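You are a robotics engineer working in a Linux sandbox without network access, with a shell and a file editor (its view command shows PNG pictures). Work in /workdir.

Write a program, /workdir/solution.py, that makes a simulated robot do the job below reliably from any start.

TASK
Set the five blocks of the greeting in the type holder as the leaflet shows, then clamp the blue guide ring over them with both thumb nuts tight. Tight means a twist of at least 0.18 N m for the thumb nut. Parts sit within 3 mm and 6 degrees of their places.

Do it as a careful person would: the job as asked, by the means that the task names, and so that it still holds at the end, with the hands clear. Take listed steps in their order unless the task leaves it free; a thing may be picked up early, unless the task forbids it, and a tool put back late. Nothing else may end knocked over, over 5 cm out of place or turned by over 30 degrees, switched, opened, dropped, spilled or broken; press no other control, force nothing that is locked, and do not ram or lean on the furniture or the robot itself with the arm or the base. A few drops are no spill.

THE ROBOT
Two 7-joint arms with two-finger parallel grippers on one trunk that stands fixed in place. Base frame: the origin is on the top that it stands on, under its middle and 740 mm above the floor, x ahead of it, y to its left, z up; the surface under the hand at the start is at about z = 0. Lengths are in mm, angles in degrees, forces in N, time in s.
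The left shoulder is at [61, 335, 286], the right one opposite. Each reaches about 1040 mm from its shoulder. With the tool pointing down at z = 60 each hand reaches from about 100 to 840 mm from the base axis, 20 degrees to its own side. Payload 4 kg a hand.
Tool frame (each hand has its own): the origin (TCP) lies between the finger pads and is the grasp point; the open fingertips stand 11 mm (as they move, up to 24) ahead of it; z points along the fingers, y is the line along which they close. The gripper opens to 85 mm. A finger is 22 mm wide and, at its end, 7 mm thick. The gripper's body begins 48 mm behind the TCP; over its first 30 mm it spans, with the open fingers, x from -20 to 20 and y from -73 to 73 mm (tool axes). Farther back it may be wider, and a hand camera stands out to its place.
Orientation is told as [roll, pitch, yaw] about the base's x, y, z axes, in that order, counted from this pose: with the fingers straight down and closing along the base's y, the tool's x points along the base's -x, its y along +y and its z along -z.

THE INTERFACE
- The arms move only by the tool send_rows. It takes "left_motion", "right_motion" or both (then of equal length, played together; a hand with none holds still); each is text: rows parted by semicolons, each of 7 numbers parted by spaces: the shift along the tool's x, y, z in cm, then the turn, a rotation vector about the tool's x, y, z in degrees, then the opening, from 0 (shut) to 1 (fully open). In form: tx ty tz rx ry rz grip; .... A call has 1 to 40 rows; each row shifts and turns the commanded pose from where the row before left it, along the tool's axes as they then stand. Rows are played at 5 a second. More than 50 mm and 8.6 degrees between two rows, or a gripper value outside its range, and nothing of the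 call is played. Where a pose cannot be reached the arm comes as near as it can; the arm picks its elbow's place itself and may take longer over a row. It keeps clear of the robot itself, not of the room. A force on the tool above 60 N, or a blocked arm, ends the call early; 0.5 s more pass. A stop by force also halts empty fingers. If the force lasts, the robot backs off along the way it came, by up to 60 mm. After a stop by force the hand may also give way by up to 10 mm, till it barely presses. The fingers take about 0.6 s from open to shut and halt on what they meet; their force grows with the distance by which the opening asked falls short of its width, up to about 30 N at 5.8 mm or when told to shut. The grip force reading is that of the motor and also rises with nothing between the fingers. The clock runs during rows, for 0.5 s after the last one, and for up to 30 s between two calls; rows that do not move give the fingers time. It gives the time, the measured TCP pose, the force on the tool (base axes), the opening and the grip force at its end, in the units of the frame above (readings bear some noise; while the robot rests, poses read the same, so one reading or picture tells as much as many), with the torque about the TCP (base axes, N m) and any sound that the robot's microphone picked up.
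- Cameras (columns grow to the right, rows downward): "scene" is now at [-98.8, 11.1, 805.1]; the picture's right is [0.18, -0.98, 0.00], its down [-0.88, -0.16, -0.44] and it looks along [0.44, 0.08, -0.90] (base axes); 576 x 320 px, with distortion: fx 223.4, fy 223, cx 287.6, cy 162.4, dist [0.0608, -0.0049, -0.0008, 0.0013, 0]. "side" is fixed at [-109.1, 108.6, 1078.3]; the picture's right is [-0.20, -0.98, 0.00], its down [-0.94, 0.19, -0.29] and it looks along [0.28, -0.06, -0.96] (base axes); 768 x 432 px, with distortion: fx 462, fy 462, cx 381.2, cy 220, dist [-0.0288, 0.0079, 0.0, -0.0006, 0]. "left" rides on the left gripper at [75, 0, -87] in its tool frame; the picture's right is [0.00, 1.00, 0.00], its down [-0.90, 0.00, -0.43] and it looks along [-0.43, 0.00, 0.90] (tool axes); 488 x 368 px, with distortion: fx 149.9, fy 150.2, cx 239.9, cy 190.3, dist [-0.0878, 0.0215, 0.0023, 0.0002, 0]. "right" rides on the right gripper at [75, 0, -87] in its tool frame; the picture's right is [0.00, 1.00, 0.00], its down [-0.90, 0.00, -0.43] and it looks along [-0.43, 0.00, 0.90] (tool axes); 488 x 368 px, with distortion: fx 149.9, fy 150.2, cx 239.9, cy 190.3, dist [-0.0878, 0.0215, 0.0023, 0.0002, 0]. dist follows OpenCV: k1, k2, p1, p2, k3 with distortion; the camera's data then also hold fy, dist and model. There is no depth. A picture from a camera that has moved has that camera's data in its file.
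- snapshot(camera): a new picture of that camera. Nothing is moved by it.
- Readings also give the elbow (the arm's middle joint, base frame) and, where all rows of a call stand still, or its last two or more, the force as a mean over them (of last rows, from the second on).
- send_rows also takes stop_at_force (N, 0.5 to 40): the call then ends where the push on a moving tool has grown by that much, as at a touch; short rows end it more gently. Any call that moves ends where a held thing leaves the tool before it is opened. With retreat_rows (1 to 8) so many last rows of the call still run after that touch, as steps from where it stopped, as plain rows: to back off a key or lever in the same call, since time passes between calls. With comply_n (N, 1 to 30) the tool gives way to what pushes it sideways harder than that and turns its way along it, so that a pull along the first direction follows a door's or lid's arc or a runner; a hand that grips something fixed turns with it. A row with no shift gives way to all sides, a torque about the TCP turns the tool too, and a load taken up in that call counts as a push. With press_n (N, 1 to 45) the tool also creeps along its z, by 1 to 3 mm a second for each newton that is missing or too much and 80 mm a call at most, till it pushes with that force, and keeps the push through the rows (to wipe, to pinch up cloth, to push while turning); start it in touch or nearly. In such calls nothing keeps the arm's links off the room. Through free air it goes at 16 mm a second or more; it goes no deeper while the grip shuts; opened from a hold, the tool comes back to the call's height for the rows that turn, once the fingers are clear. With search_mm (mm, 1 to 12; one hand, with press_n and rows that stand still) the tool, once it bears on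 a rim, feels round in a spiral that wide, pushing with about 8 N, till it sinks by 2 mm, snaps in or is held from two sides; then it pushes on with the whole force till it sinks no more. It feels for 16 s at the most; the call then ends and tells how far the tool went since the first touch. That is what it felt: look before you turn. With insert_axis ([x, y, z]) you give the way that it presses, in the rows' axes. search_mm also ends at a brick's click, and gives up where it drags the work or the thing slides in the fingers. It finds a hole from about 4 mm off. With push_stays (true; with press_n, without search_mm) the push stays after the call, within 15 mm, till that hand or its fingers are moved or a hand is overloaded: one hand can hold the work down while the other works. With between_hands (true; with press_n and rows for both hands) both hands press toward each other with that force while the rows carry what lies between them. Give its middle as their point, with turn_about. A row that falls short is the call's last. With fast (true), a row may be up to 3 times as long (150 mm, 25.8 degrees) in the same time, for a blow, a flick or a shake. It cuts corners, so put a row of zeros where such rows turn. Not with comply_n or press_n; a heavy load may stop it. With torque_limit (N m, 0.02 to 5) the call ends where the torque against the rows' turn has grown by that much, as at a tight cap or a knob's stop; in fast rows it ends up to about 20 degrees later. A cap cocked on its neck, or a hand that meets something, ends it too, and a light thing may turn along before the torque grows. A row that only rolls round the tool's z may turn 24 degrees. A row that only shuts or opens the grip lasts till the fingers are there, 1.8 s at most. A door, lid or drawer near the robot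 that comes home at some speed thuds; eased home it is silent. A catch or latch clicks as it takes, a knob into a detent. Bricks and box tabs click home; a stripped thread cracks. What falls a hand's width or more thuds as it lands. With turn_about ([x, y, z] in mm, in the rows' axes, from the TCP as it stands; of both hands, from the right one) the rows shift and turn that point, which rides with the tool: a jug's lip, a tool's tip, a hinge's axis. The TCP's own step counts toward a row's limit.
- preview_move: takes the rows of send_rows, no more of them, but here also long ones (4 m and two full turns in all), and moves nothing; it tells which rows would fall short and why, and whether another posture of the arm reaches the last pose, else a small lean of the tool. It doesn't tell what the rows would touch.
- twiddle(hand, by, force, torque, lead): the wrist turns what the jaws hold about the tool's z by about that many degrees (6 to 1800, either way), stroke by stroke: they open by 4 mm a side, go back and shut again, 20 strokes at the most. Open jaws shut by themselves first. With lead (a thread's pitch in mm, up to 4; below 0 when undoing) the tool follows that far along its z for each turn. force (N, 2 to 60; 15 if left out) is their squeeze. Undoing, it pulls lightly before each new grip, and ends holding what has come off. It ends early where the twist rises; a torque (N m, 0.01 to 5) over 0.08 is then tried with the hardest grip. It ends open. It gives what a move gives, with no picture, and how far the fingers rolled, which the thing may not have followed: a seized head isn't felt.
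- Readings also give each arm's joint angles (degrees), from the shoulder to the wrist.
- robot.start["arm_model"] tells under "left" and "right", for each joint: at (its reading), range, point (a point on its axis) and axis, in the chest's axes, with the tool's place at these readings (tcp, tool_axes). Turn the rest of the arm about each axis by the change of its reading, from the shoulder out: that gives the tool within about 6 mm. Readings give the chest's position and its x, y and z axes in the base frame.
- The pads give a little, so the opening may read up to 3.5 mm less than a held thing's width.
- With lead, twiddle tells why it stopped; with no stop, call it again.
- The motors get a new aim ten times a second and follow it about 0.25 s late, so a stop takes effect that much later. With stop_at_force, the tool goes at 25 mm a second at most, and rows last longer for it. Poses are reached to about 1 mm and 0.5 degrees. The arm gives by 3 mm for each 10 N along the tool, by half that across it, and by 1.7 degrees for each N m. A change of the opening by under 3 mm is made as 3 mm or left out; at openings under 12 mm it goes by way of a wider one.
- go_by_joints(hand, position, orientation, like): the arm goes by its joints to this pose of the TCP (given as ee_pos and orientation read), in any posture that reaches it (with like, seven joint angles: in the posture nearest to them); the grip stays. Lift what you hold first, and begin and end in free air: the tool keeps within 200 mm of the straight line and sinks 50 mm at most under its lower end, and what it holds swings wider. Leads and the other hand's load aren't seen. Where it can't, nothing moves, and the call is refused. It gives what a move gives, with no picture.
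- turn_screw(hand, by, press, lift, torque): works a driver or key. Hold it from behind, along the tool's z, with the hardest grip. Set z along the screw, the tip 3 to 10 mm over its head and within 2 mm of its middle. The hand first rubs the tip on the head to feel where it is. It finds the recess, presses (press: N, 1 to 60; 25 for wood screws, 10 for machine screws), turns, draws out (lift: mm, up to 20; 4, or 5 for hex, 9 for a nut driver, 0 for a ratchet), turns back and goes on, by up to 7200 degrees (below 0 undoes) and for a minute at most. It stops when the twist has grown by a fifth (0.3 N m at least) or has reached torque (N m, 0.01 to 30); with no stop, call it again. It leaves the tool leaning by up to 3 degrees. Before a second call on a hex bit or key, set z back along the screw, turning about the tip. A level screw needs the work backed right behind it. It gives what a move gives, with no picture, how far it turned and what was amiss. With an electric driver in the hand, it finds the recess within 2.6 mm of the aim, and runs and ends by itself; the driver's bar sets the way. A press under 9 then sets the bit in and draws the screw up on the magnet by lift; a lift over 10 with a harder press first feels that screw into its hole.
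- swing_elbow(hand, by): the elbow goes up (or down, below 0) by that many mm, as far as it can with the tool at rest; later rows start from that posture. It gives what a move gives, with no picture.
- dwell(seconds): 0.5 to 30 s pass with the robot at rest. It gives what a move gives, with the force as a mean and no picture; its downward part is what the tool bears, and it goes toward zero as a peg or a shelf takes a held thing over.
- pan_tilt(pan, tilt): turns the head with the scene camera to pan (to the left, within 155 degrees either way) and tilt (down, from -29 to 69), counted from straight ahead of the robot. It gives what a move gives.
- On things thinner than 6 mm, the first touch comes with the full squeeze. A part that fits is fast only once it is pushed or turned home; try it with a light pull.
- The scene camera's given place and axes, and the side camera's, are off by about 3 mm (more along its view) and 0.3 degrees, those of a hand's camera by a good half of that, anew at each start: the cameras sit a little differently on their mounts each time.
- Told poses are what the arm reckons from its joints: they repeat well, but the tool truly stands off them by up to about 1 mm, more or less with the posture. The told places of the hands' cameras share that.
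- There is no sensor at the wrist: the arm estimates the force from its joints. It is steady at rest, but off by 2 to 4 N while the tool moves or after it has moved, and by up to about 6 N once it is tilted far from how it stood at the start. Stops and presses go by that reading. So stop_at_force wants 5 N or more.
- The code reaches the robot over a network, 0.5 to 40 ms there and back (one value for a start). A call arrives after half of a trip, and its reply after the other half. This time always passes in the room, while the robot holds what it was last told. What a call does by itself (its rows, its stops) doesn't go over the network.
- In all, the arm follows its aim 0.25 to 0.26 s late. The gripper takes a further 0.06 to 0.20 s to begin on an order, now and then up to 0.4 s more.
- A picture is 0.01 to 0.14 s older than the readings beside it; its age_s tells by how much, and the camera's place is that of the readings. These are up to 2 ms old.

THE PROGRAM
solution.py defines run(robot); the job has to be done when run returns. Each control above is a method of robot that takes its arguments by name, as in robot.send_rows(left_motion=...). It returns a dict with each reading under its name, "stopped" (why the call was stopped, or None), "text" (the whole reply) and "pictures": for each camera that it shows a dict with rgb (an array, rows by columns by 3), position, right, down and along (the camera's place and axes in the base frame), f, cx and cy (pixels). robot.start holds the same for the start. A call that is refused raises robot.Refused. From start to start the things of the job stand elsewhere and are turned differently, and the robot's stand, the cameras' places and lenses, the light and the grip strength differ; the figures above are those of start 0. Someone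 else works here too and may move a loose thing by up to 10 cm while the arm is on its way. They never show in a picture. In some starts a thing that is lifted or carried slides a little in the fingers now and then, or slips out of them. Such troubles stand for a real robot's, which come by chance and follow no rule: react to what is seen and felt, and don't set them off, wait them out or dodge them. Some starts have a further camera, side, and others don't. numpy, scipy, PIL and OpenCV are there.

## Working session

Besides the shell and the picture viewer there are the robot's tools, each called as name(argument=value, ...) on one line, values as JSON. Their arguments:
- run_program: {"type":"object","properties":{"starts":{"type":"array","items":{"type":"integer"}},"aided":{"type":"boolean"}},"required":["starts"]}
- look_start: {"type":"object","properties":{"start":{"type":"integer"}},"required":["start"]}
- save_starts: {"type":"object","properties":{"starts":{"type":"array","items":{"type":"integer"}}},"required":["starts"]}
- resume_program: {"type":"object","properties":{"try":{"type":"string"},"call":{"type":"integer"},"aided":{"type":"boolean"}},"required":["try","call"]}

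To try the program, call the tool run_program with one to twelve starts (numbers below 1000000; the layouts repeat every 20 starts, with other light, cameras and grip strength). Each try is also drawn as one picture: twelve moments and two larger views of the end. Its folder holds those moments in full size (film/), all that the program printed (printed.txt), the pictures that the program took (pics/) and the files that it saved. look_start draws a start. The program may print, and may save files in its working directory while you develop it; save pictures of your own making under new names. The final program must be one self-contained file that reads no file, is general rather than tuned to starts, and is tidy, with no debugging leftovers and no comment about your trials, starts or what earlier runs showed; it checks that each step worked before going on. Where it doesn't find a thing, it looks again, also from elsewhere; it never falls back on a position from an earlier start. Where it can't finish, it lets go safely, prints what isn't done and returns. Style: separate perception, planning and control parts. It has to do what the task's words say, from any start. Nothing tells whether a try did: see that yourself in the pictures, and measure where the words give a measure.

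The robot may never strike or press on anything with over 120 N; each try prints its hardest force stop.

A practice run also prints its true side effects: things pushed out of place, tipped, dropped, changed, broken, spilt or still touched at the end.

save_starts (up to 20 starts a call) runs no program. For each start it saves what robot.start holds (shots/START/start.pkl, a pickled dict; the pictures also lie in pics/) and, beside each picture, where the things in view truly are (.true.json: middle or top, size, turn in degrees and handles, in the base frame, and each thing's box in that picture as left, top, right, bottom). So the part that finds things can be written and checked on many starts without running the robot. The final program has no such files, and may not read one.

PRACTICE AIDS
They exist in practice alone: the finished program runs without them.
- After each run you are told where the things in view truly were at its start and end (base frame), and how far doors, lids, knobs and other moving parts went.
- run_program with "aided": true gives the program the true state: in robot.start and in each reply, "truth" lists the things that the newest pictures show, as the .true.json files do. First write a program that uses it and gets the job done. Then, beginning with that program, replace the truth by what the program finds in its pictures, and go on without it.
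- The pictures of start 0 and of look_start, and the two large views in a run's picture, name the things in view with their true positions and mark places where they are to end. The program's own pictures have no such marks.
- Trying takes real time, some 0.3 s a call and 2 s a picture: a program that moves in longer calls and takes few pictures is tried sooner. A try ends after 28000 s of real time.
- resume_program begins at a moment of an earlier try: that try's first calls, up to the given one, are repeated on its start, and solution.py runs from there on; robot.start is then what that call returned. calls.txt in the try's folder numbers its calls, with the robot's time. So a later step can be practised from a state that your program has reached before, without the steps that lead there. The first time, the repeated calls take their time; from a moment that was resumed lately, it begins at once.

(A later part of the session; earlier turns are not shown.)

```bash
cd /workdir; cat src/e_world.py
```

```text
# ======================================================================================
# Perception: what is known to be where
# ======================================================================================

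CLOSE_RANGE = 235.0         # from farther than this a small thing is noted but not told apart
GOOD_MISFIT, SURE_MISFIT = 0.15, 0.09
SEAT_TOLERANCE = 2.2
RING_FREEDOM = np.array([30.0, 30.0, 10.0, 3.0, 3.0, 30.0])
REST_POINTS = np.array([(x, y, REST_TOP) for x in (26, -26) for y in range(-45, 46, 5)], float)
HALF_TURN = Pose.level((0, 0, 0), 180.0)


@dataclass(eq=False)
class Thing:
    kind: str               # a block's name, "nut", "ring", "rest", "holder" or "unknown"
    pose: Pose
    view: View = None       # the close view that the pose was last measured in; without one the thing is only a hint
    radius: float = 0.0     # of an unknown thing
    sureness: float = 0.0   # that a block's print is read the right way up; of other things, that they are there
    placed: bool = False
    loose: bool = False     # a nut on its stud that has not been felt to be tight
    astray: bool = False    # it may lie anyhow, so that one picture doesn't tell its pose
    visits: int = 0

    def doubt(self):
        self.view, self.placed, self.loose, self.astray, self.visits = None, False, False, True, 0


def reading_sureness(view, name, pose, misfit):
    """How much better a block fits this way round than the other; below zero if it fits worse."""
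    return 2 * np.log(fit_standing(view, name, pose @ HALF_TURN, (True,))[1] / misfit)


def identify(view, island):
    """(kind, pose, misfit) of the upright block or nut that best explains an island or a part of it."""
    found = []
    centre = view.on_level(island.pixels.mean(0), BLOCK_HEIGHT)
    for likeness, name, pose in glyph_guesses(view, centre, island.radius)[:2]:
        if likeness > 0.65:
            found.append((name, *fit_standing(view, name, pose)))
    brass = island.pixels[(view.masks["brass"][island.pixels[:, 1], island.pixels[:, 0]] > 0.5) | (island.radius < 20)]
    if len(brass) > 25:
        pose = Pose(view.on_level(brass.mean(0), NUT_HEIGHT - 3) - UP * (NUT_HEIGHT / 2 - 3))
        found.append(("nut", *fit_standing(view, "nut", pose, (False, False, True))))
    note("identify", island.centre.round(), int(island.area), [(k, round(m, 3)) for k, _, m in found])  #dbg
    return min(found, key=lambda f: f[2], default=(None, None, 1.0))


def is_close(view, point, extra=0.0):
    """Whether a hand's camera looks down on a point from near by."""
    sight = point - view.camera.p
    return view.tool is not None and np.linalg.norm(sight) < CLOSE_RANGE + extra and apart(point, view.camera.p) < extra - 1.15 * sight[2]


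def level_at(pose, z):
    return Pose.level((*pose.p[:2], z), pose.yaw)


def rest_shown(view, pose):
    """How much wood a picture shows in the place of a ring's rest that stands under this pose."""
    return view.mask_at("warm", level_at(pose, 0.0)(REST_POINTS)).mean()


def level_ring(view, pose):
    """For a ring that lies about level on the table or on its rest, the exact pose; else None."""
    z = RING_THICK + REST_TOP * (pose.p[2] > (10.0 if rest_shown(view, pose) > 0.3 else 14.0))
    slack = 8.0 if view.camera is view.told else 3.5
    return level_at(pose, z) if pose.tilt < 3.5 and abs(pose.p[2] - z) < slack else None


def upper_face(kind):
    if kind == "ring":
        return RING_POINTS
    return corners(kind)[corners(kind)[:, 2] > 0] * [0.7, 0.7, 1.0]


def is_gone(view, thing):
    """Whether the picture shows bare table in the place of a small thing."""
    if np.linalg.norm(thing.pose.p - view.camera.p) > (400 if view.tool else 1400):
        return False
    spread = 5.0 if thing.kind != "unknown" and view.tool else 14.0
    points = thing.pose.p + np.array([(x, y, 0) for x in (-1, -0.5, 0, 0.5, 1) for y in (-1, -0.5, 0, 0.5, 1)]) * spread
    return view.mask_at("table", points).min() > 0.5


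def colour_share(views, colour, points):
    """The share of the points in sight at which the pictures show a colour; 1 with none in sight."""
    shown = np.concatenate([view.mask_at(colour, points)[view.sees(points)] for view in views])
    return shown.mean() if shown.size else 1.0


def has_left(views, thing):
    """Whether the pictures show neither a part's upper face nor another part over it."""
    return colour_share(views, "print", thing.pose(upper_face(thing.kind))) < 0.85


def sits_at(views, kind, pose):
    """Whether the pictures show a block or the ring in just this pose, or a nut on the stud there."""
    if kind == "nut":
        points = pose([8.0 * heading(angle) + UP * (NUT_HEIGHT / 2 + 1) for angle in range(0, 360, 20)])
        return colour_share(views, "warm", points) > 0.7
    if kind == "ring":
        found = fit_ring(views, pose, RING_FREEDOM)
        return found is not None and np.linalg.norm(pose.step_to(found) / [1, 1, 1, 1.3, 1.3, 1.3]) < SEAT_TOLERANCE
    marks = [find_mark(view, kind, pose, 4.0) for view in views if view.sees(pose(upper_face(kind))).all()]
    note("sits", kind, [(round(likeness, 2), shift[:2].round(1).tolist()) for likeness, shift in marks])  #dbg
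    return bool(marks) and all(likeness > 0.65 and np.linalg.norm(shift) < SEAT_TOLERANCE for likeness, shift in marks)


def find_displaced(views, kind, seat):
    """The pose of a block or the ring that has moved a little from its seat, or None."""
    if kind == "ring":
        return fit_ring(views, seat, RING_FREEDOM)
    marks = [find_mark(view, kind, seat, 8.0) for view in views if view.sees(seat(upper_face(kind))).all()]
    shifts = np.array([shift for likeness, shift in marks if likeness > 0.65])
    note("displaced", kind, [(round(likeness, 2), shift[:2].round(1).tolist()) for likeness, shift in marks])  #dbg
    return seat @ Pose(shifts.mean(0)) if len(shifts) > max(1, len(marks) / 2) and np.ptp(shifts, axis=0).max() < 2.5 else None


class World:
    """The things on the table, kept up to date by every picture that it is shown."""

    def __init__(self, leaflet):
        self.leaflet = leaflet
        self.things = []
        self.shunned = []       # tool poses in which taking a thing has not worked
        self.table = np.zeros(table_map(20.0).shape[:2], bool)

    def all(self, kind, placed=False):
        return [t for t in self.things if t.kind == kind and t.placed == placed]

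    def one(self, kind, placed=False):
        return next(iter(self.all(kind, placed)), None)

    @property
    def holder(self):
        return self.one("holder")

    @property
    def to_do(self):
        return list((Counter(PARTS) - Counter(t.kind for t in self.things if t.placed and not t.loose)).elements())

    @property
    def missing(self):
        """The kinds of the things that are not accounted for."""
        return list((Counter(("holder", *PARTS)) - Counter(t.kind for t in self.things if t.placed or t.view)).elements())

    @property
    def fallen(self):
        """Strays that have not been measured yet."""
        return [t for t in self.things if t.astray and t.view is None]

    @property
    def strays(self):
        """Those that have."""
        return [t for t in self.things if t.astray and t.view]

    @property
    def unsecured(self):
        """The parts in the holder that a hand may shift. Under a nut nothing can move."""
        return [t for t in self.things if t.placed and (t.loose or not self.all("nut", placed=True))]

    @property
    def free_studs(self):
        """The seats, in the holder's frame, that have no nut yet."""
        return [seat for seat in NUT_SEATS if all(apart(nut.pose.p, self.holder.pose(seat.p)) > STUD_X for nut in self.all("nut", placed=True))]

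    def forget(self, things):
        self.things = [t for t in self.things if t not in things]

    def replace(self, thing):
        self.forget([t for t in self.things if t.kind == thing.kind])
        self.things.append(thing)

    def on_table(self, points, margin):
        """Whether points lie well inside the hull of the table that has been seen, and neither at its front edge nor behind the leaflet's foot."""
        sides = ConvexHull(table_map(20.0)[self.table][:, :2]).equations
        along, behind, _ = np.moveaxis(self.leaflet.inverse()(points), -1, 0)
        inside = (np.asarray(points)[..., :2] @ sides[:, :2].T + sides[:, 2]).max(-1) < -margin
        return inside & (behind > margin + 25 - TABLE_FRONT) & ((behind < 0) | (np.abs(along) > LEAFLET_WIDTH / 2 + 0.6 * behind))

    def observe_table(self, view):
        self.table |= ndimage.binary_opening(view.mask_at("table", table_map(20.0)) > 0.9, np.ones((3, 3)))

    def observe(self, view, held=None):
        self.observe_table(view)
        if view.tool is not None:
            self.observe_leaflet(view)
        self.observe_holder(view)
        if held != "ring" and not self.one("ring", placed=True):
            self.observe_ring(view)
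        self.observe_small_things(view)

    def observe_leaflet(self, view):
        def foot(eye):
            edges = Edges.line((15 - LEAFLET_WIDTH / 2, 0, 0), (LEAFLET_WIDTH / 2 - 15, 0, 0), (0, -1, 0), PAPER, 5.0)
            return edges.only(np.linalg.norm(edges.points - eye, axis=1) < 300)

        if len(foot(self.leaflet.inverse()(view.camera.p)).points) > 30:
            fit = fit_edges([view], foot, self.leaflet, np.array([10.0, 10.0, 0.01, 0.01, 0.01, 1.0]))
            if fit.share > 0.7 and fit.count > 25:
                self.leaflet = fit.pose

    def fit_holder(self, view, pose):
        shape = partial(holder_shape, ringed=bool(self.one("ring", placed=True)))
        fit = fit_edges([view.blinded(view.blind + view.masks["print"])], shape, level_at(pose, 0.0), ON_TABLE, (9, 5, 3, 1.5, 1.5))
        note("holder fit", ps(fit.pose), round(fit.share, 2), fit.count, round(fit.spread))  #dbg
        return fit

    def observe_holder(self, view):
        holder = self.holder
        if holder and is_close(view, holder.pose.p, 30.0) and view.sees(holder.pose(PLATE_POINTS)).sum() > 2:
            fit = self.fit_holder(view, holder.pose)
            if fit.is_sure:
                self.move_holder(fit.pose, view)
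            if fit.share > 0.6 or fit.share > 0.4 and slide(fit.pose, holder.pose) < 1.5:
                return
            holder.view, holder.sureness = None, 0.0
        elif holder and view.mask_at("table", holder.pose(PLATE_POINTS)).mean() > 0.45:
            holder.view, holder.sureness = None, 0.0
        elif holder and holder.view:
            return
        for guess, score in guess_holder(view):
            fit = self.fit_holder(view, guess) if is_close(view, guess.p, 30.0) else None
            sure = fit is not None and fit.is_sure
            elsewhere = holder is None or apart(guess.p, holder.pose.p) > 12 and score > holder.sureness
            if sure or elsewhere and score > 1.33:
                if holder is None:
                    self.things.append(Thing("holder", guess))
                self.move_holder(fit.pose if sure else guess, view if sure else None, score)
                return

    def move_holder(self, pose, view, sureness=0.0):
        """The holder keeps the way round that it had, and what is in it goes along."""
        holder = self.holder
        if abs(wrap(pose.yaw - holder.pose.yaw)) > 90:
            pose = pose @ HALF_TURN
        for thing in self.things:
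            if thing.placed:
                thing.pose = pose @ holder.pose.inverse() @ thing.pose
        holder.pose, holder.view, holder.sureness, holder.visits = pose, view, sureness, 0

    def observe_ring(self, view):
        ring = self.one("ring")
        guesses = [guess for guess in guess_ring(view, REST_TOP + RING_THICK) if self.on_table(guess.p, 30.0)]
        if ring and ring.astray:
            if ring.view is None and guesses and apart(ring.pose.p, guesses[0].p) > 60:
                ring.pose = guesses[0]
            return
        shown = ring is not None and view.sees(ring.pose(RING_POINTS)).mean() > 0.6
        if shown and view.mask_at("table", ring.pose(RING_POINTS)).mean() > 0.5:
            self.forget([ring])
            ring, shown = None, False
        for guess in ([ring.pose] if shown else []) + guesses:
            pose = is_close(view, guess.p, 30.0) and fit_ring([view], guess, RING_FREEDOM)
            pose = pose and level_ring(view, pose)
            if pose:
                self.move_ring(view, Thing("ring", pose, view))
                return
        if guesses and (ring is None or shown and view.mask_at("blue", ring.pose(RING_POINTS)).mean() < 0.5):
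            self.move_ring(view, Thing("ring", guesses[0], visits=ring.visits if ring else 0))

    def move_ring(self, view, ring):
        """The rest is known from the ring that lies on it."""
        self.replace(ring)
        rest = self.one("rest")
        if rest is None or rest_shown(view, ring.pose) > max(rest_shown(view, rest.pose), 0.3):
            self.replace(Thing("rest", level_at(ring.pose, 0.0)))

    def observe_small_things(self, view):
        small = [t for t in self.things if t.kind in SMALL + ("unknown",)]
        self.forget([t for t in small if not t.placed and t not in self.fallen and is_gone(view, t)])
        known = self.all("rest") + [t for t in self.things if t.kind in SMALL and (t.placed or (t.view if t.astray else self.track(view, t)))]
        for _ in range(3):
            count = len(known)
            for island in small_things(view, [points for thing in known for points in thing_hulls(thing, 1.15)]):
                if not self.on_table(island.centre, 15.0) or not island.whole:
                    continue
                kind, pose, misfit = identify(view, island) if is_close(view, island.centre) else (None, None, 1.0)
                if misfit < self.tolerated_misfit(kind):
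                    known.append(self.add_part(view, kind, pose, misfit))
                elif view.tool is None or is_close(view, island.centre, 70.0):
                    self.add_unknown(view, island)
            if len(known) == count:
                break

    def tolerated_misfit(self, kind):
        """A find has to fit well if the thing is thought to be elsewhere, or if anything may lie anyhow.
        One picture doesn't tell whether a fallen nut is upside down."""
        if kind not in self.to_do or kind == "nut" and any(thing.kind == kind for thing in self.fallen):
            return 0.0
        return GOOD_MISFIT if kind in self.missing and not self.fallen else SURE_MISFIT

    def track(self, view, thing):
        """Measure a known part anew where it was. Tells whether it is still there."""
        if not (is_close(view, thing.pose.p) and view.sees(thing.pose(corners(thing.kind)), 0.0).all()):
            return False
        pose, misfit = fit_standing(view, thing.kind, thing.pose)
        step = thing.pose.step_to(pose)
        note("track", thing.kind, step[[0, 1, 5]].round(1), round(misfit, 3))  #dbg
        if misfit > GOOD_MISFIT or np.linalg.norm(step[:3]) > 5 or abs(step[5]) > 6:
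            return False
        self.update_part(view, thing, pose, misfit)
        return True

    @staticmethod
    def update_part(view, thing, pose, misfit):
        thing.pose, thing.view, thing.visits = pose, view, 0
        if thing.kind != "nut" and thing.sureness < 2:
            thing.sureness += reading_sureness(view, thing.kind, pose, misfit)
            note("sureness", thing.kind, round(thing.sureness, 2))  #dbg
            if thing.sureness < 0:
                thing.pose, thing.sureness = pose @ HALF_TURN, -thing.sureness

    def add_part(self, view, kind, pose, misfit):
        thing = Thing(kind, pose)
        self.update_part(view, thing, pose, misfit)
        self.forget([t for t in self.things if t.kind in SMALL and not t.placed and thing_solids(thing)[0].distance(t.pose.p) < 5])
        self.forget([t for t in self.all("unknown") if apart(t.pose.p, pose.p) < 8 + half_size(kind)[0]])
        self.forget(self.all(kind) if kind != "nut" else [])
        self.things.append(thing)
        return thing

    def add_unknown(self, view, island):
        ring = self.one("ring")
        if ring and apart(ring.pose.p, island.centre) < 62 and not is_close(view, island.centre):
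            return
        if self.holder and np.all(np.abs(self.holder.pose.inverse()(island.centre)[:2]) < np.array(PLATE) / 2):
            return
        parts = view.shadow([t.pose(corners(t.kind) * 1.3) for t in self.things if t.kind in SMALL])
        if parts[island.pixels[:, 1], island.pixels[:, 0]].mean() > 0.6:
            return
        thing = next((t for t in self.all("unknown") if apart(t.pose.p, island.centre) < 22), None)
        if thing is None:
            self.things.append(Thing("unknown", Pose(island.centre), radius=min(island.radius, 30.0), sureness=island.shore))
            return
        if is_close(view, island.centre):
            thing.pose, thing.radius = Pose(island.centre), min(island.radius, 30.0)
        thing.sureness += island.shore

    def check_placed(self, views):
        """Doubt the parts in the holder that the pictures don't show in their seats."""
        for thing in self.unsecured:
            if not sits_at(views, thing.kind, thing.pose):
                thing.doubt()

    def free_covered_seats(self):
        """The middle row and the ring have to come off again if a part that goes in before them is not in its seat."""
        out = set(self.to_do) - set(self.missing)
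        for thing in self.things:
            if thing.placed and thing.kind in ("lovely", "ring") and out & set(PARTS[:PARTS.index(thing.kind)]):
                thing.placed, thing.astray, thing.view = False, True, self.holder.view

    def sort_out(self, views, centre):
        """Account for the missing parts round a point, from pictures taken on all sides of it.
        A stray ring hides what is under it, so that waits till the ring is away."""
        near = [t for t in self.things if t.kind in PARTS + ("unknown",) and apart(t.pose.p, centre) < STRAY_RANGE]
        for thing in near:
            measured = thing.view or thing in self.unsecured
            lost = thing.kind in SMALL and not thing.placed and thing.view not in views and apart(thing.pose.p, centre) < STRAY_RANGE / 2
            if measured and (thing.astray or lost or has_left(views, thing)):
                thing.doubt()
        while thing := self.find_seated(views) or self.find_stray(views, centre):
            hints = [t for t in self.all(thing.kind) + self.all("unknown") if t.view is None]
            self.forget([t for t in hints if t in near or t.astray or t.kind == thing.kind != "nut"])
            self.things.append(thing)
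            note("found", thing.kind, ps(thing.pose), thing.placed, thing.astray)  #dbg
            if thing.kind == "ring" and thing.astray:
                break
        for thing in self.things:
            if thing.astray and thing.view is views[0] and apart(thing.pose.p, centre) > STRAY_RANGE / 2:
                thing.doubt()

    def find_seated(self, views):
        """A missing block, or the ring, that sits where it belongs or close to that; or None."""
        shown = self.holder and self.holder.view in views
        for kind in (kind for kind in self.missing if shown and kind in SEATS):
            seat = self.holder.pose @ SEATS[kind]
            if sits_at(views, kind, seat):
                return Thing(kind, seat, placed=True)
            if pose := find_displaced(views, kind, seat):
                return Thing(kind, pose, views[0], astray=True)
        return None

    def find_stray(self, views, centre):
        """The missing part that explains most of what no known thing does, or None."""
        known = [t for t in self.things if t.view or t.placed or t.kind in ("holder", "rest")]
        results = {kind: StraySearch(views, kind, centre, known, self.on_table).run() for kind in dict.fromkeys(self.missing) if kind != "holder"}
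        if not any(results.values()):
            return None
        kind = max(filter(results.get, results), key=lambda k: results[k][0])
        pose = results[kind][1]
        if kind == "ring":
            pose = fit_ring(views, pose, RING_FREEDOM) or pose
            level = level_ring(views[0], pose)
            return Thing(kind, level or pose, views[0], astray=level is None)
        for seat in self.free_studs if kind == "nut" and self.one("ring", placed=True) else ():
            if apart(pose.p, self.holder.pose(seat.p)) < 8.0:
                return Thing(kind, self.holder.pose @ seat, placed=True, loose=True)
        standing = level_at(pose, half_size(kind)[2])
        if pose.tilt < 5 and abs(pose.p[2] - standing.p[2]) < 2.5:
            for thing in (Thing(kind, standing), Thing(kind, standing @ HALF_TURN)):
                if self.track(views[0], thing):
                    return thing
        return Thing(kind, pose, views[0], astray=True)
```

```bash
cd /workdir; cat src/d_scene.py; sed -n 1,216p src/a_base.py
```

```text
# ======================================================================================
# Perception: finding things on the table
# ======================================================================================

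LEAFLET_WIDTH, LEAFLET_HEIGHT, LEAFLET_LEAN, LEAFLET_DEPTH = 420.0, 265.0, 0.5, 193.0
TABLE_FRONT = 590.0         # from the leaflet's foot to the table's front edge
MAP_LOW, MAP_HIGH = np.array([-120.0, -800.0]), np.array([950.0, 850.0])


def table_map(step):
    """Points of a grid over the table, by x and y."""
    xs, ys = (np.arange(low, high, step) for low, high in zip(MAP_LOW, MAP_HIGH))
    return np.stack([*np.meshgrid(xs, ys, indexing="ij"), np.zeros((len(xs), len(ys)))], -1)


def box_kernel(boxes, yaw, step):
    """A filter over the table map that takes the mean over turned boxes (x from, x to, y from, y to)."""
    reach = int(max(np.hypot(max(-b[0], b[1]), max(-b[2], b[3])) for b in boxes) / step) + 1
    grid = np.stack([*np.meshgrid(*[np.arange(-reach, reach + 1) * step] * 2, indexing="ij")], -1)
    x, y = np.moveaxis(grid @ turn(UP * yaw)[:2, :2], -1, 0)
    inside = sum((x >= b[0]) & (x <= b[1]) & (y >= b[2]) & (y <= b[3]) for b in boxes)
    return (inside / inside.sum()).astype(np.float32)


def best_places(score_at, yaws, grid, count):
    """The highest peaks of a score over the table map and a list of turns."""
    scores = np.array([score_at(yaw) for yaw in yaws])
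    best, which = scores.max(0), scores.argmax(0)
    peaks = np.argwhere(best == ndimage.maximum_filter(best, 7))
    peaks = sorted(map(tuple, peaks), key=lambda at: -best[at])[:count]
    return [(Pose.level(grid[at], yaws[which[at]]), float(best[at])) for at in peaks]


def leaflet_points(xs, heights):
    """Points on the leaflet's face. Its origin is the middle of its foot, and its y points to the wall."""
    return np.array([(x, z * LEAFLET_LEAN, z) for x in xs for z in heights])


def leaflet_score(views, pose):
    """High where the table is seen all round the leaflet's face but never through it, and the face is printed paper."""
    half = LEAFLET_WIDTH / 2
    along = np.linspace(6 - half, half - 6, 22)
    face = np.vstack([leaflet_points(along, (7, 14, 60, 110, 160, 240)), leaflet_points(along[[0, -1]], range(20, 160, 12))])
    foot = np.array([(x, -y, 0) for x in along for y in (5, 12)])
    beside = leaflet_points((-half - 6, -half - 16, half + 6, half + 16), (5, 20, 35, 50, 65, 80))

    def table_at(points):
        return np.max([view.mask_at("table", pose(points)) for view in views], 0).mean()

    def printed(view):
        paper, ink = (view.mask_at(name, pose(face)).mean() for name in ("paper", "print"))
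        return min(paper / 0.3, ink / 0.1, 1.0)

    return table_at(foot) + 0.5 * table_at(beside) - 3 * table_at(face) + 0.7 * max(map(printed, views))


def find_leaflet(views):
    """The leaflet's pose, or None."""
    step, half = 8.0, LEAFLET_WIDTH / 2
    grid = table_map(step)
    table = np.max([view.mask_at("table", grid) for view in views], 0)
    ahead = (grid[..., 0] > 200) & (np.linalg.norm(grid, axis=-1) < 850)

    def score_at(yaw):
        front, back, ends = (cv2.filter2D(table, -1, box_kernel(boxes, yaw, step)) for boxes in (
            [(-half, half, -24, 0)], [(-half, half, 0, 50)], [(-half - 40, -half, 0, 30), (half, half + 40, 0, 30)]))
        return (front + 0.4 * ends - 2 * back) * ahead * (grid @ heading(yaw + 90) > 0)

    found = []
    for pose, _ in best_places(score_at, np.arange(-170.0, -8.0, 3.0), grid, 8):
        score = leaflet_score(views, pose)
        for size in (16, 8, 8, 4, 4, 2, 2):
            for move in (*np.eye(3), *-np.eye(3)):
                tried = pose @ Pose.level((2 * size * move[0], size * move[1], 0), size * move[2] / 4)
                new = leaflet_score(views, tried)
                if new > score:
                    pose, score = tried, new
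        found.append((score, pose))
    score, pose = max(found, key=lambda f: f[0])
    return pose if score > 1.45 else None


def guess_holder(view):
    """Rough poses of dark plates of the holder's size with table round them, the likeliest first."""
    step, (a, b) = 6.0, np.array(PLATE) / 2
    grid = table_map(step) + UP * PLATE_TOP * 0.7
    table, grey = view.mask_at("table", grid), view.mask_at("dark", grid)

    def score_at(yaw):
        inside = cv2.filter2D(grey - table, -1, box_kernel([(-a, a, -b, b)], yaw, step))
        rim = [(-a, a, b, b + 18), (-a, a, -b - 18, -b), (a, a + 18, -b, b), (-a - 18, -a, -b, b)]
        return inside + cv2.filter2D(table - grey, -1, box_kernel(rim, yaw, step))

    return [(pose.shifted(-UP * pose.p[2]), score) for pose, score in best_places(score_at, np.arange(0.0, 180.0, 6.0), grid, 2) if score > 1.0]


@dataclass
class Island:
    """A patch of one colour in a picture."""
    pixels: np.ndarray
    places: np.ndarray      # of its pixels, on a level plane
    area: float             # mm^2
    shore: float            # share of the pixels round it that show the table
    whole: bool             # neither cut by the picture's border nor by the gripper

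    @property
    def centre(self):
        return self.places.mean(0)

    @property
    def radius(self):
        return float(np.linalg.norm(self.places - self.centre, axis=1).max())


def islands(view, colour, z, known=()):
    """The patches of a colour, apart from what lies within the hulls of the known point sets."""
    labels, _ = ndimage.label(view.masks[colour] * (1 - (view.shadow(known) | view.blind)), np.ones((3, 3)))
    found = []
    for number, (rows, columns) in enumerate(ndimage.find_objects(labels), 1):
        window = tuple(slice(max(s.start - 5, 0), s.stop + 5) for s in (rows, columns))
        own = labels[window] == number
        if not 3 <= own.sum() <= 20000:
            continue
        corner = np.array([window[1].start, window[0].start])
        pixels = np.argwhere(own)[:, ::-1] + corner
        if view.rays(pixels)[:, 2].max() > -0.35:
            continue
        places = view.on_level(pixels, z)
        steps = view.on_level(pixels.mean(0) + np.array([[0, 0], [1, 0], [0, 1]]), z)
        area = len(pixels) * abs(np.cross(steps[1] - steps[0], steps[2] - steps[0])[2])
        distance = ndimage.distance_transform_edt(~ndimage.binary_fill_holes(own))
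        shore = view.masks["table"][window][(distance > 2) & (distance <= 4)]
        found.append(Island(pixels, places, area, float(shore.mean()) if shore.size else 0.0, bool(view.sees(places, 0.0).all())))
    return found


def guess_ring(view, z):
    """Rough poses of blue patches of the ring's size."""
    poses = []
    for island in islands(view, "blue", z):
        if island.area > 2200 and 55 < island.radius < 110 and island.shore > 0.2:
            spread = island.places[:, :2] - island.centre[:2]
            poses.append(Pose.level(island.centre, bearing(np.linalg.svd(spread, full_matrices=False)[2][0])))
    return poses


def small_things(view, known=()):
    """Patches of wood or brass that are of a block's or a nut's size and stand on the table."""
    return [island for island in islands(view, "warm", 12.0, known)
            if 70 < island.area < 4500 and island.radius < 70 and island.shore > 0.3]


"""Set a greeting in a type holder, lay the guide ring over it and screw down both thumb nuts.

The file has four parts: what is known of the things and the robot, perception, planning and
control. Lengths are in mm, angles in degrees, forces in N; places are in the base frame.
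"""
import copy
import itertools
import re
from collections import Counter
from dataclasses import dataclass, replace
from functools import cached_property, lru_cache, partial

import cv2
import numpy as np
from scipy import ndimage
from scipy.spatial import ConvexHull, cKDTree
from scipy.spatial.transform import Rotation
from scipy.special import ndtr

# ======================================================================================
# The things and the robot
# ======================================================================================

PLATE = (156.0, 92.0)           # the holder's plate; its long side is the holder's x
PLATE_TOP = 15.0
POCKET, POCKET_FLOOR = (54.9, 42.9), 6.0
POCKET_PLAY = 0.45              # between the set type and each wall of the pocket
STUD_X, STUD_TOP = 60.0, 44.0
COLLAR_RADIUS, COLLAR_TOP = 12.0, 25.0

BLOCK_WIDTH, BLOCK_HEIGHT = 14.0, 23.0
BLOCK_LENGTH = {"a": 18.0, "have": 36.0, "heart": 23.0, "day": 31.0, "lovely": 54.0}
SLOTS = {"a": (-18.0, 14.0), "have": (9.0, 14.0), "heart": (-15.5, -14.0), "day": (11.5, -14.0), "lovely": (0.0, 0.0)}    # in the leaflet's order

RING_OUTER, RING_INNER, RING_THICK = 45.0, 35.0, 6.0
TAB_END, TAB_WIDTH, HOLE_RADIUS = 74.0, 28.0, 3.2
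REST_TOP = 12.0
REST_BARS = [(np.array([x, 0.0, 6.0]), np.array(half)) for x, half in ((26, (4.0, 50.0, 6.0)), (-26, (4.0, 50.0, 6.0)), (0, (26.0, 7.0, 6.0)))]

NUT_RADIUS, NUT_HEIGHT, NUT_HEAD, NUT_NECK, NUT_BORE = 12.9, 15.0, 8.5, 7.0, 3.25
THREAD_PITCH = 1.0

SMALL = (*BLOCK_LENGTH, "nut")
PARTS = (*SLOTS, "ring", "nut", "nut")

ARM_AXIS = {"left": np.array([60.0, 330.0]), "right": np.array([60.0, -330.0])}
SHOULDER_Z, WRIST_TO_TCP = 286.0, 309.5
FULL_OPENING = 85.0
CAMERA_AT = np.array([75.0, 0.0, -87.0])
TOOL_DOWN = np.diag([-1.0, 1.0, -1.0])
UP, SIDEWAYS = np.array([0.0, 0.0, 1.0]), np.array([1.0, 1.0, 0.0])
CORNER_SIGNS = np.array(list(itertools.product((-1.0, 1.0), repeat=3)))


def wrap(angle, period=360.0):
    return (angle + period / 2) % period - period / 2


def heading(angle):
    return np.array([np.cos(np.radians(angle)), np.sin(np.radians(angle)), 0.0])


def bearing(vector):
    return float(np.degrees(np.arctan2(vector[1], vector[0])))


def turn(vector):
    """Rotation matrix of a rotation vector."""
    return cv2.Rodrigues(np.radians(np.asarray(vector, float)))[0]


def turn_vector(matrix):
    return Rotation.from_matrix(matrix).as_rotvec(degrees=True)


def apart(a, b):
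    """Distance of two points as seen from above."""
    return float(np.hypot(a[0] - b[0], a[1] - b[1]))


def spaced(half, step):
    """The middles of equal pieces, each about a step long, from -half to half."""
    count = max(1, round(2 * half / step))
    return (np.arange(count) + 0.5) * 2 * half / count - half


class Pose:
    """A rigid placement: origin p, and axes as the columns of R."""

    def __init__(self, p=(0.0, 0.0, 0.0), R=None):
        self.p = np.array(p, float)
        self.R = np.eye(3) if R is None else np.array(R, float)

    @staticmethod
    def level(p, yaw):
        return Pose(p, turn(UP * yaw))

    @staticmethod
    def tool(p, yaw, lean=(0.0, 0.0, 0.0)):
        """A tool that points down, then leans by a level rotation vector."""
        return Pose(p, turn(lean) @ turn(UP * yaw) @ TOOL_DOWN)

    def __matmul__(self, other):
        return Pose(self.p + self.R @ other.p, self.R @ other.R)

    def __call__(self, points):
        return np.asarray(points, float) @ self.R.T + self.p

    def inverse(self):
        return Pose(-self.R.T @ self.p, self.R.T)

    def shifted(self, by):
        return Pose(self.p + by, self.R)

    def nudged(self, step):
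        """Shifted by step[:3] and turned about the own origin by step[3:], in the parent's axes."""
        return Pose(self.p + step[:3], turn(step[3:]) @ self.R)

    def step_to(self, other):
        return np.r_[other.p - self.p, turn_vector(other.R @ self.R.T)]

    @property
    def yaw(self):
        return bearing(self.R[:, 0])

    @property
    def tilt(self):
        return float(np.degrees(np.arccos(np.clip(self.R[2, 2], -1, 1))))

    def yaw_and_lean(self):
        """The arguments that Pose.tool makes this orientation from."""
        axis = np.cross(-UP, self.R[:, 2])
        size = np.linalg.norm(axis)
        lean = axis / max(size, 1e-9) * np.degrees(np.arctan2(size, -self.R[2, 2]))
        return bearing((turn(-lean) @ self.R @ TOOL_DOWN)[:, 0]), lean


def slide(a, b):
    """How far two poses differ; a degree counts as half a millimetre."""
    return np.linalg.norm(a.step_to(b) / [1, 1, 1, 2, 2, 2])


SEATS = {kind: Pose((*slot, POCKET_FLOOR + BLOCK_HEIGHT / 2)) for kind, slot in SLOTS.items()}       # in the holder's frame
SEATS["ring"] = Pose(UP * (COLLAR_TOP + RING_THICK))
NUT_SEATS = [SEATS["ring"] @ Pose((x, 0, NUT_HEIGHT / 2)) for x in (STUD_X, -STUD_X)]


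def half_size(kind):
    """Half the extent of a block or nut. Their origins are in their middles; a block's x is its length, its z the printed face."""
    if kind == "nut":
        return np.array([NUT_RADIUS, NUT_RADIUS, NUT_HEIGHT / 2])
    return np.array([BLOCK_LENGTH[kind], BLOCK_WIDTH, BLOCK_HEIGHT]) / 2


def corners(kind):
    """Points whose hull is the outline of a block or nut."""
    if kind == "nut":
        return np.array([heading(a) + UP * s for a in range(0, 360, 20) for s in (1, -1)]) * half_size(kind)
    return CORNER_SIGNS * half_size(kind)


def hulls(kind):
    """Point sets whose hulls cover a block, a nut or the ring. The ring's origin is in its upper face."""
    if kind != "ring":
        return [corners(kind)]
    disc = [RING_OUTER * heading(a) - UP * z for a in range(0, 360, 20) for z in (0, RING_THICK)]
    return [np.array(disc), (CORNER_SIGNS - UP) * [TAB_END, TAB_WIDTH / 2, RING_THICK / 2]]


class Solid:
    """A box, or with rounding an upright cylinder; a hollow in it; and the margin that is kept from it."""

    def __init__(self, pose, half, rounding=0.0, margin=0.0, hollow=None):
        self.pose, self.half, self.rounding, self.margin, self.hollow = pose, np.array(half, float), rounding, margin, hollow

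    @staticmethod
    def rod(a, b, radius, margin=2.5):
        a, b = np.array(a, float), np.array(b, float)
        along = Rotation.align_vectors([b - a], [UP])[0].as_matrix()
        return Solid(Pose((a + b) / 2, along), (0, 0, np.linalg.norm(b - a) / 2), radius, margin)

    def distance(self, points):
        x, y, z = np.moveaxis(np.abs((points - self.pose.p) @ self.pose.R) - self.half, -1, 0)
        flat = np.hypot(np.maximum(x, 0), np.maximum(y, 0)) + np.minimum(np.maximum(x, y), 0) - self.rounding
        distance = np.hypot(np.maximum(flat, 0), np.maximum(z, 0)) + np.minimum(np.maximum(flat, z), 0)
        if self.hollow:
            distance = np.maximum(distance, -self.hollow.distance(points))
        return distance - self.margin


def thing_solids(thing, margin=0.0):
    pose = thing.pose
    if thing.kind in BLOCK_LENGTH:
        return [Solid(pose, half_size(thing.kind), 0.0, margin)]
    if thing.kind == "nut":
        return [Solid(pose, (0, 0, NUT_HEIGHT / 2), NUT_RADIUS, margin)]
    if thing.kind == "ring":
        middle = pose @ Pose(-UP * RING_THICK / 2)
        bore = Solid(middle, (0, 0, 100), RING_INNER)
        return [Solid(middle, (0, 0, RING_THICK / 2), RING_OUTER, margin, bore),
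                Solid(middle, (TAB_END, TAB_WIDTH / 2, RING_THICK / 2), 0.0, margin, bore)]
    if thing.kind == "rest":
        return [Solid(pose @ Pose(centre), half, 0.0, margin) for centre, half in REST_BARS]
    if thing.kind == "holder":
        pocket = Solid(pose @ Pose(UP * (POCKET_FLOOR + 100)), (POCKET[0] / 2, POCKET[1] / 2, 100))
        plate = Solid(pose @ Pose(UP * PLATE_TOP / 2), (PLATE[0] / 2, PLATE[1] / 2, PLATE_TOP / 2), 0.0, 0.4 * margin, pocket)
        return [plate] + [Solid(pose @ Pose((x, 0, top / 2)), (0, 0, top / 2), radius, margin)
                          for x in (STUD_X, -STUD_X) for radius, top in ((COLLAR_RADIUS, COLLAR_TOP), (3.0, STUD_TOP))]
    return [Solid(Pose((*pose.p[:2], 12.0)), (0, 0, 12.0), 0.8 * thing.radius, margin)]


def finger_reach(opening):
    """How far the fingertips stand ahead of the TCP."""
    return -32.6 + np.sqrt(57.0 ** 2 - (opening / 2 - 5.8) ** 2)
```

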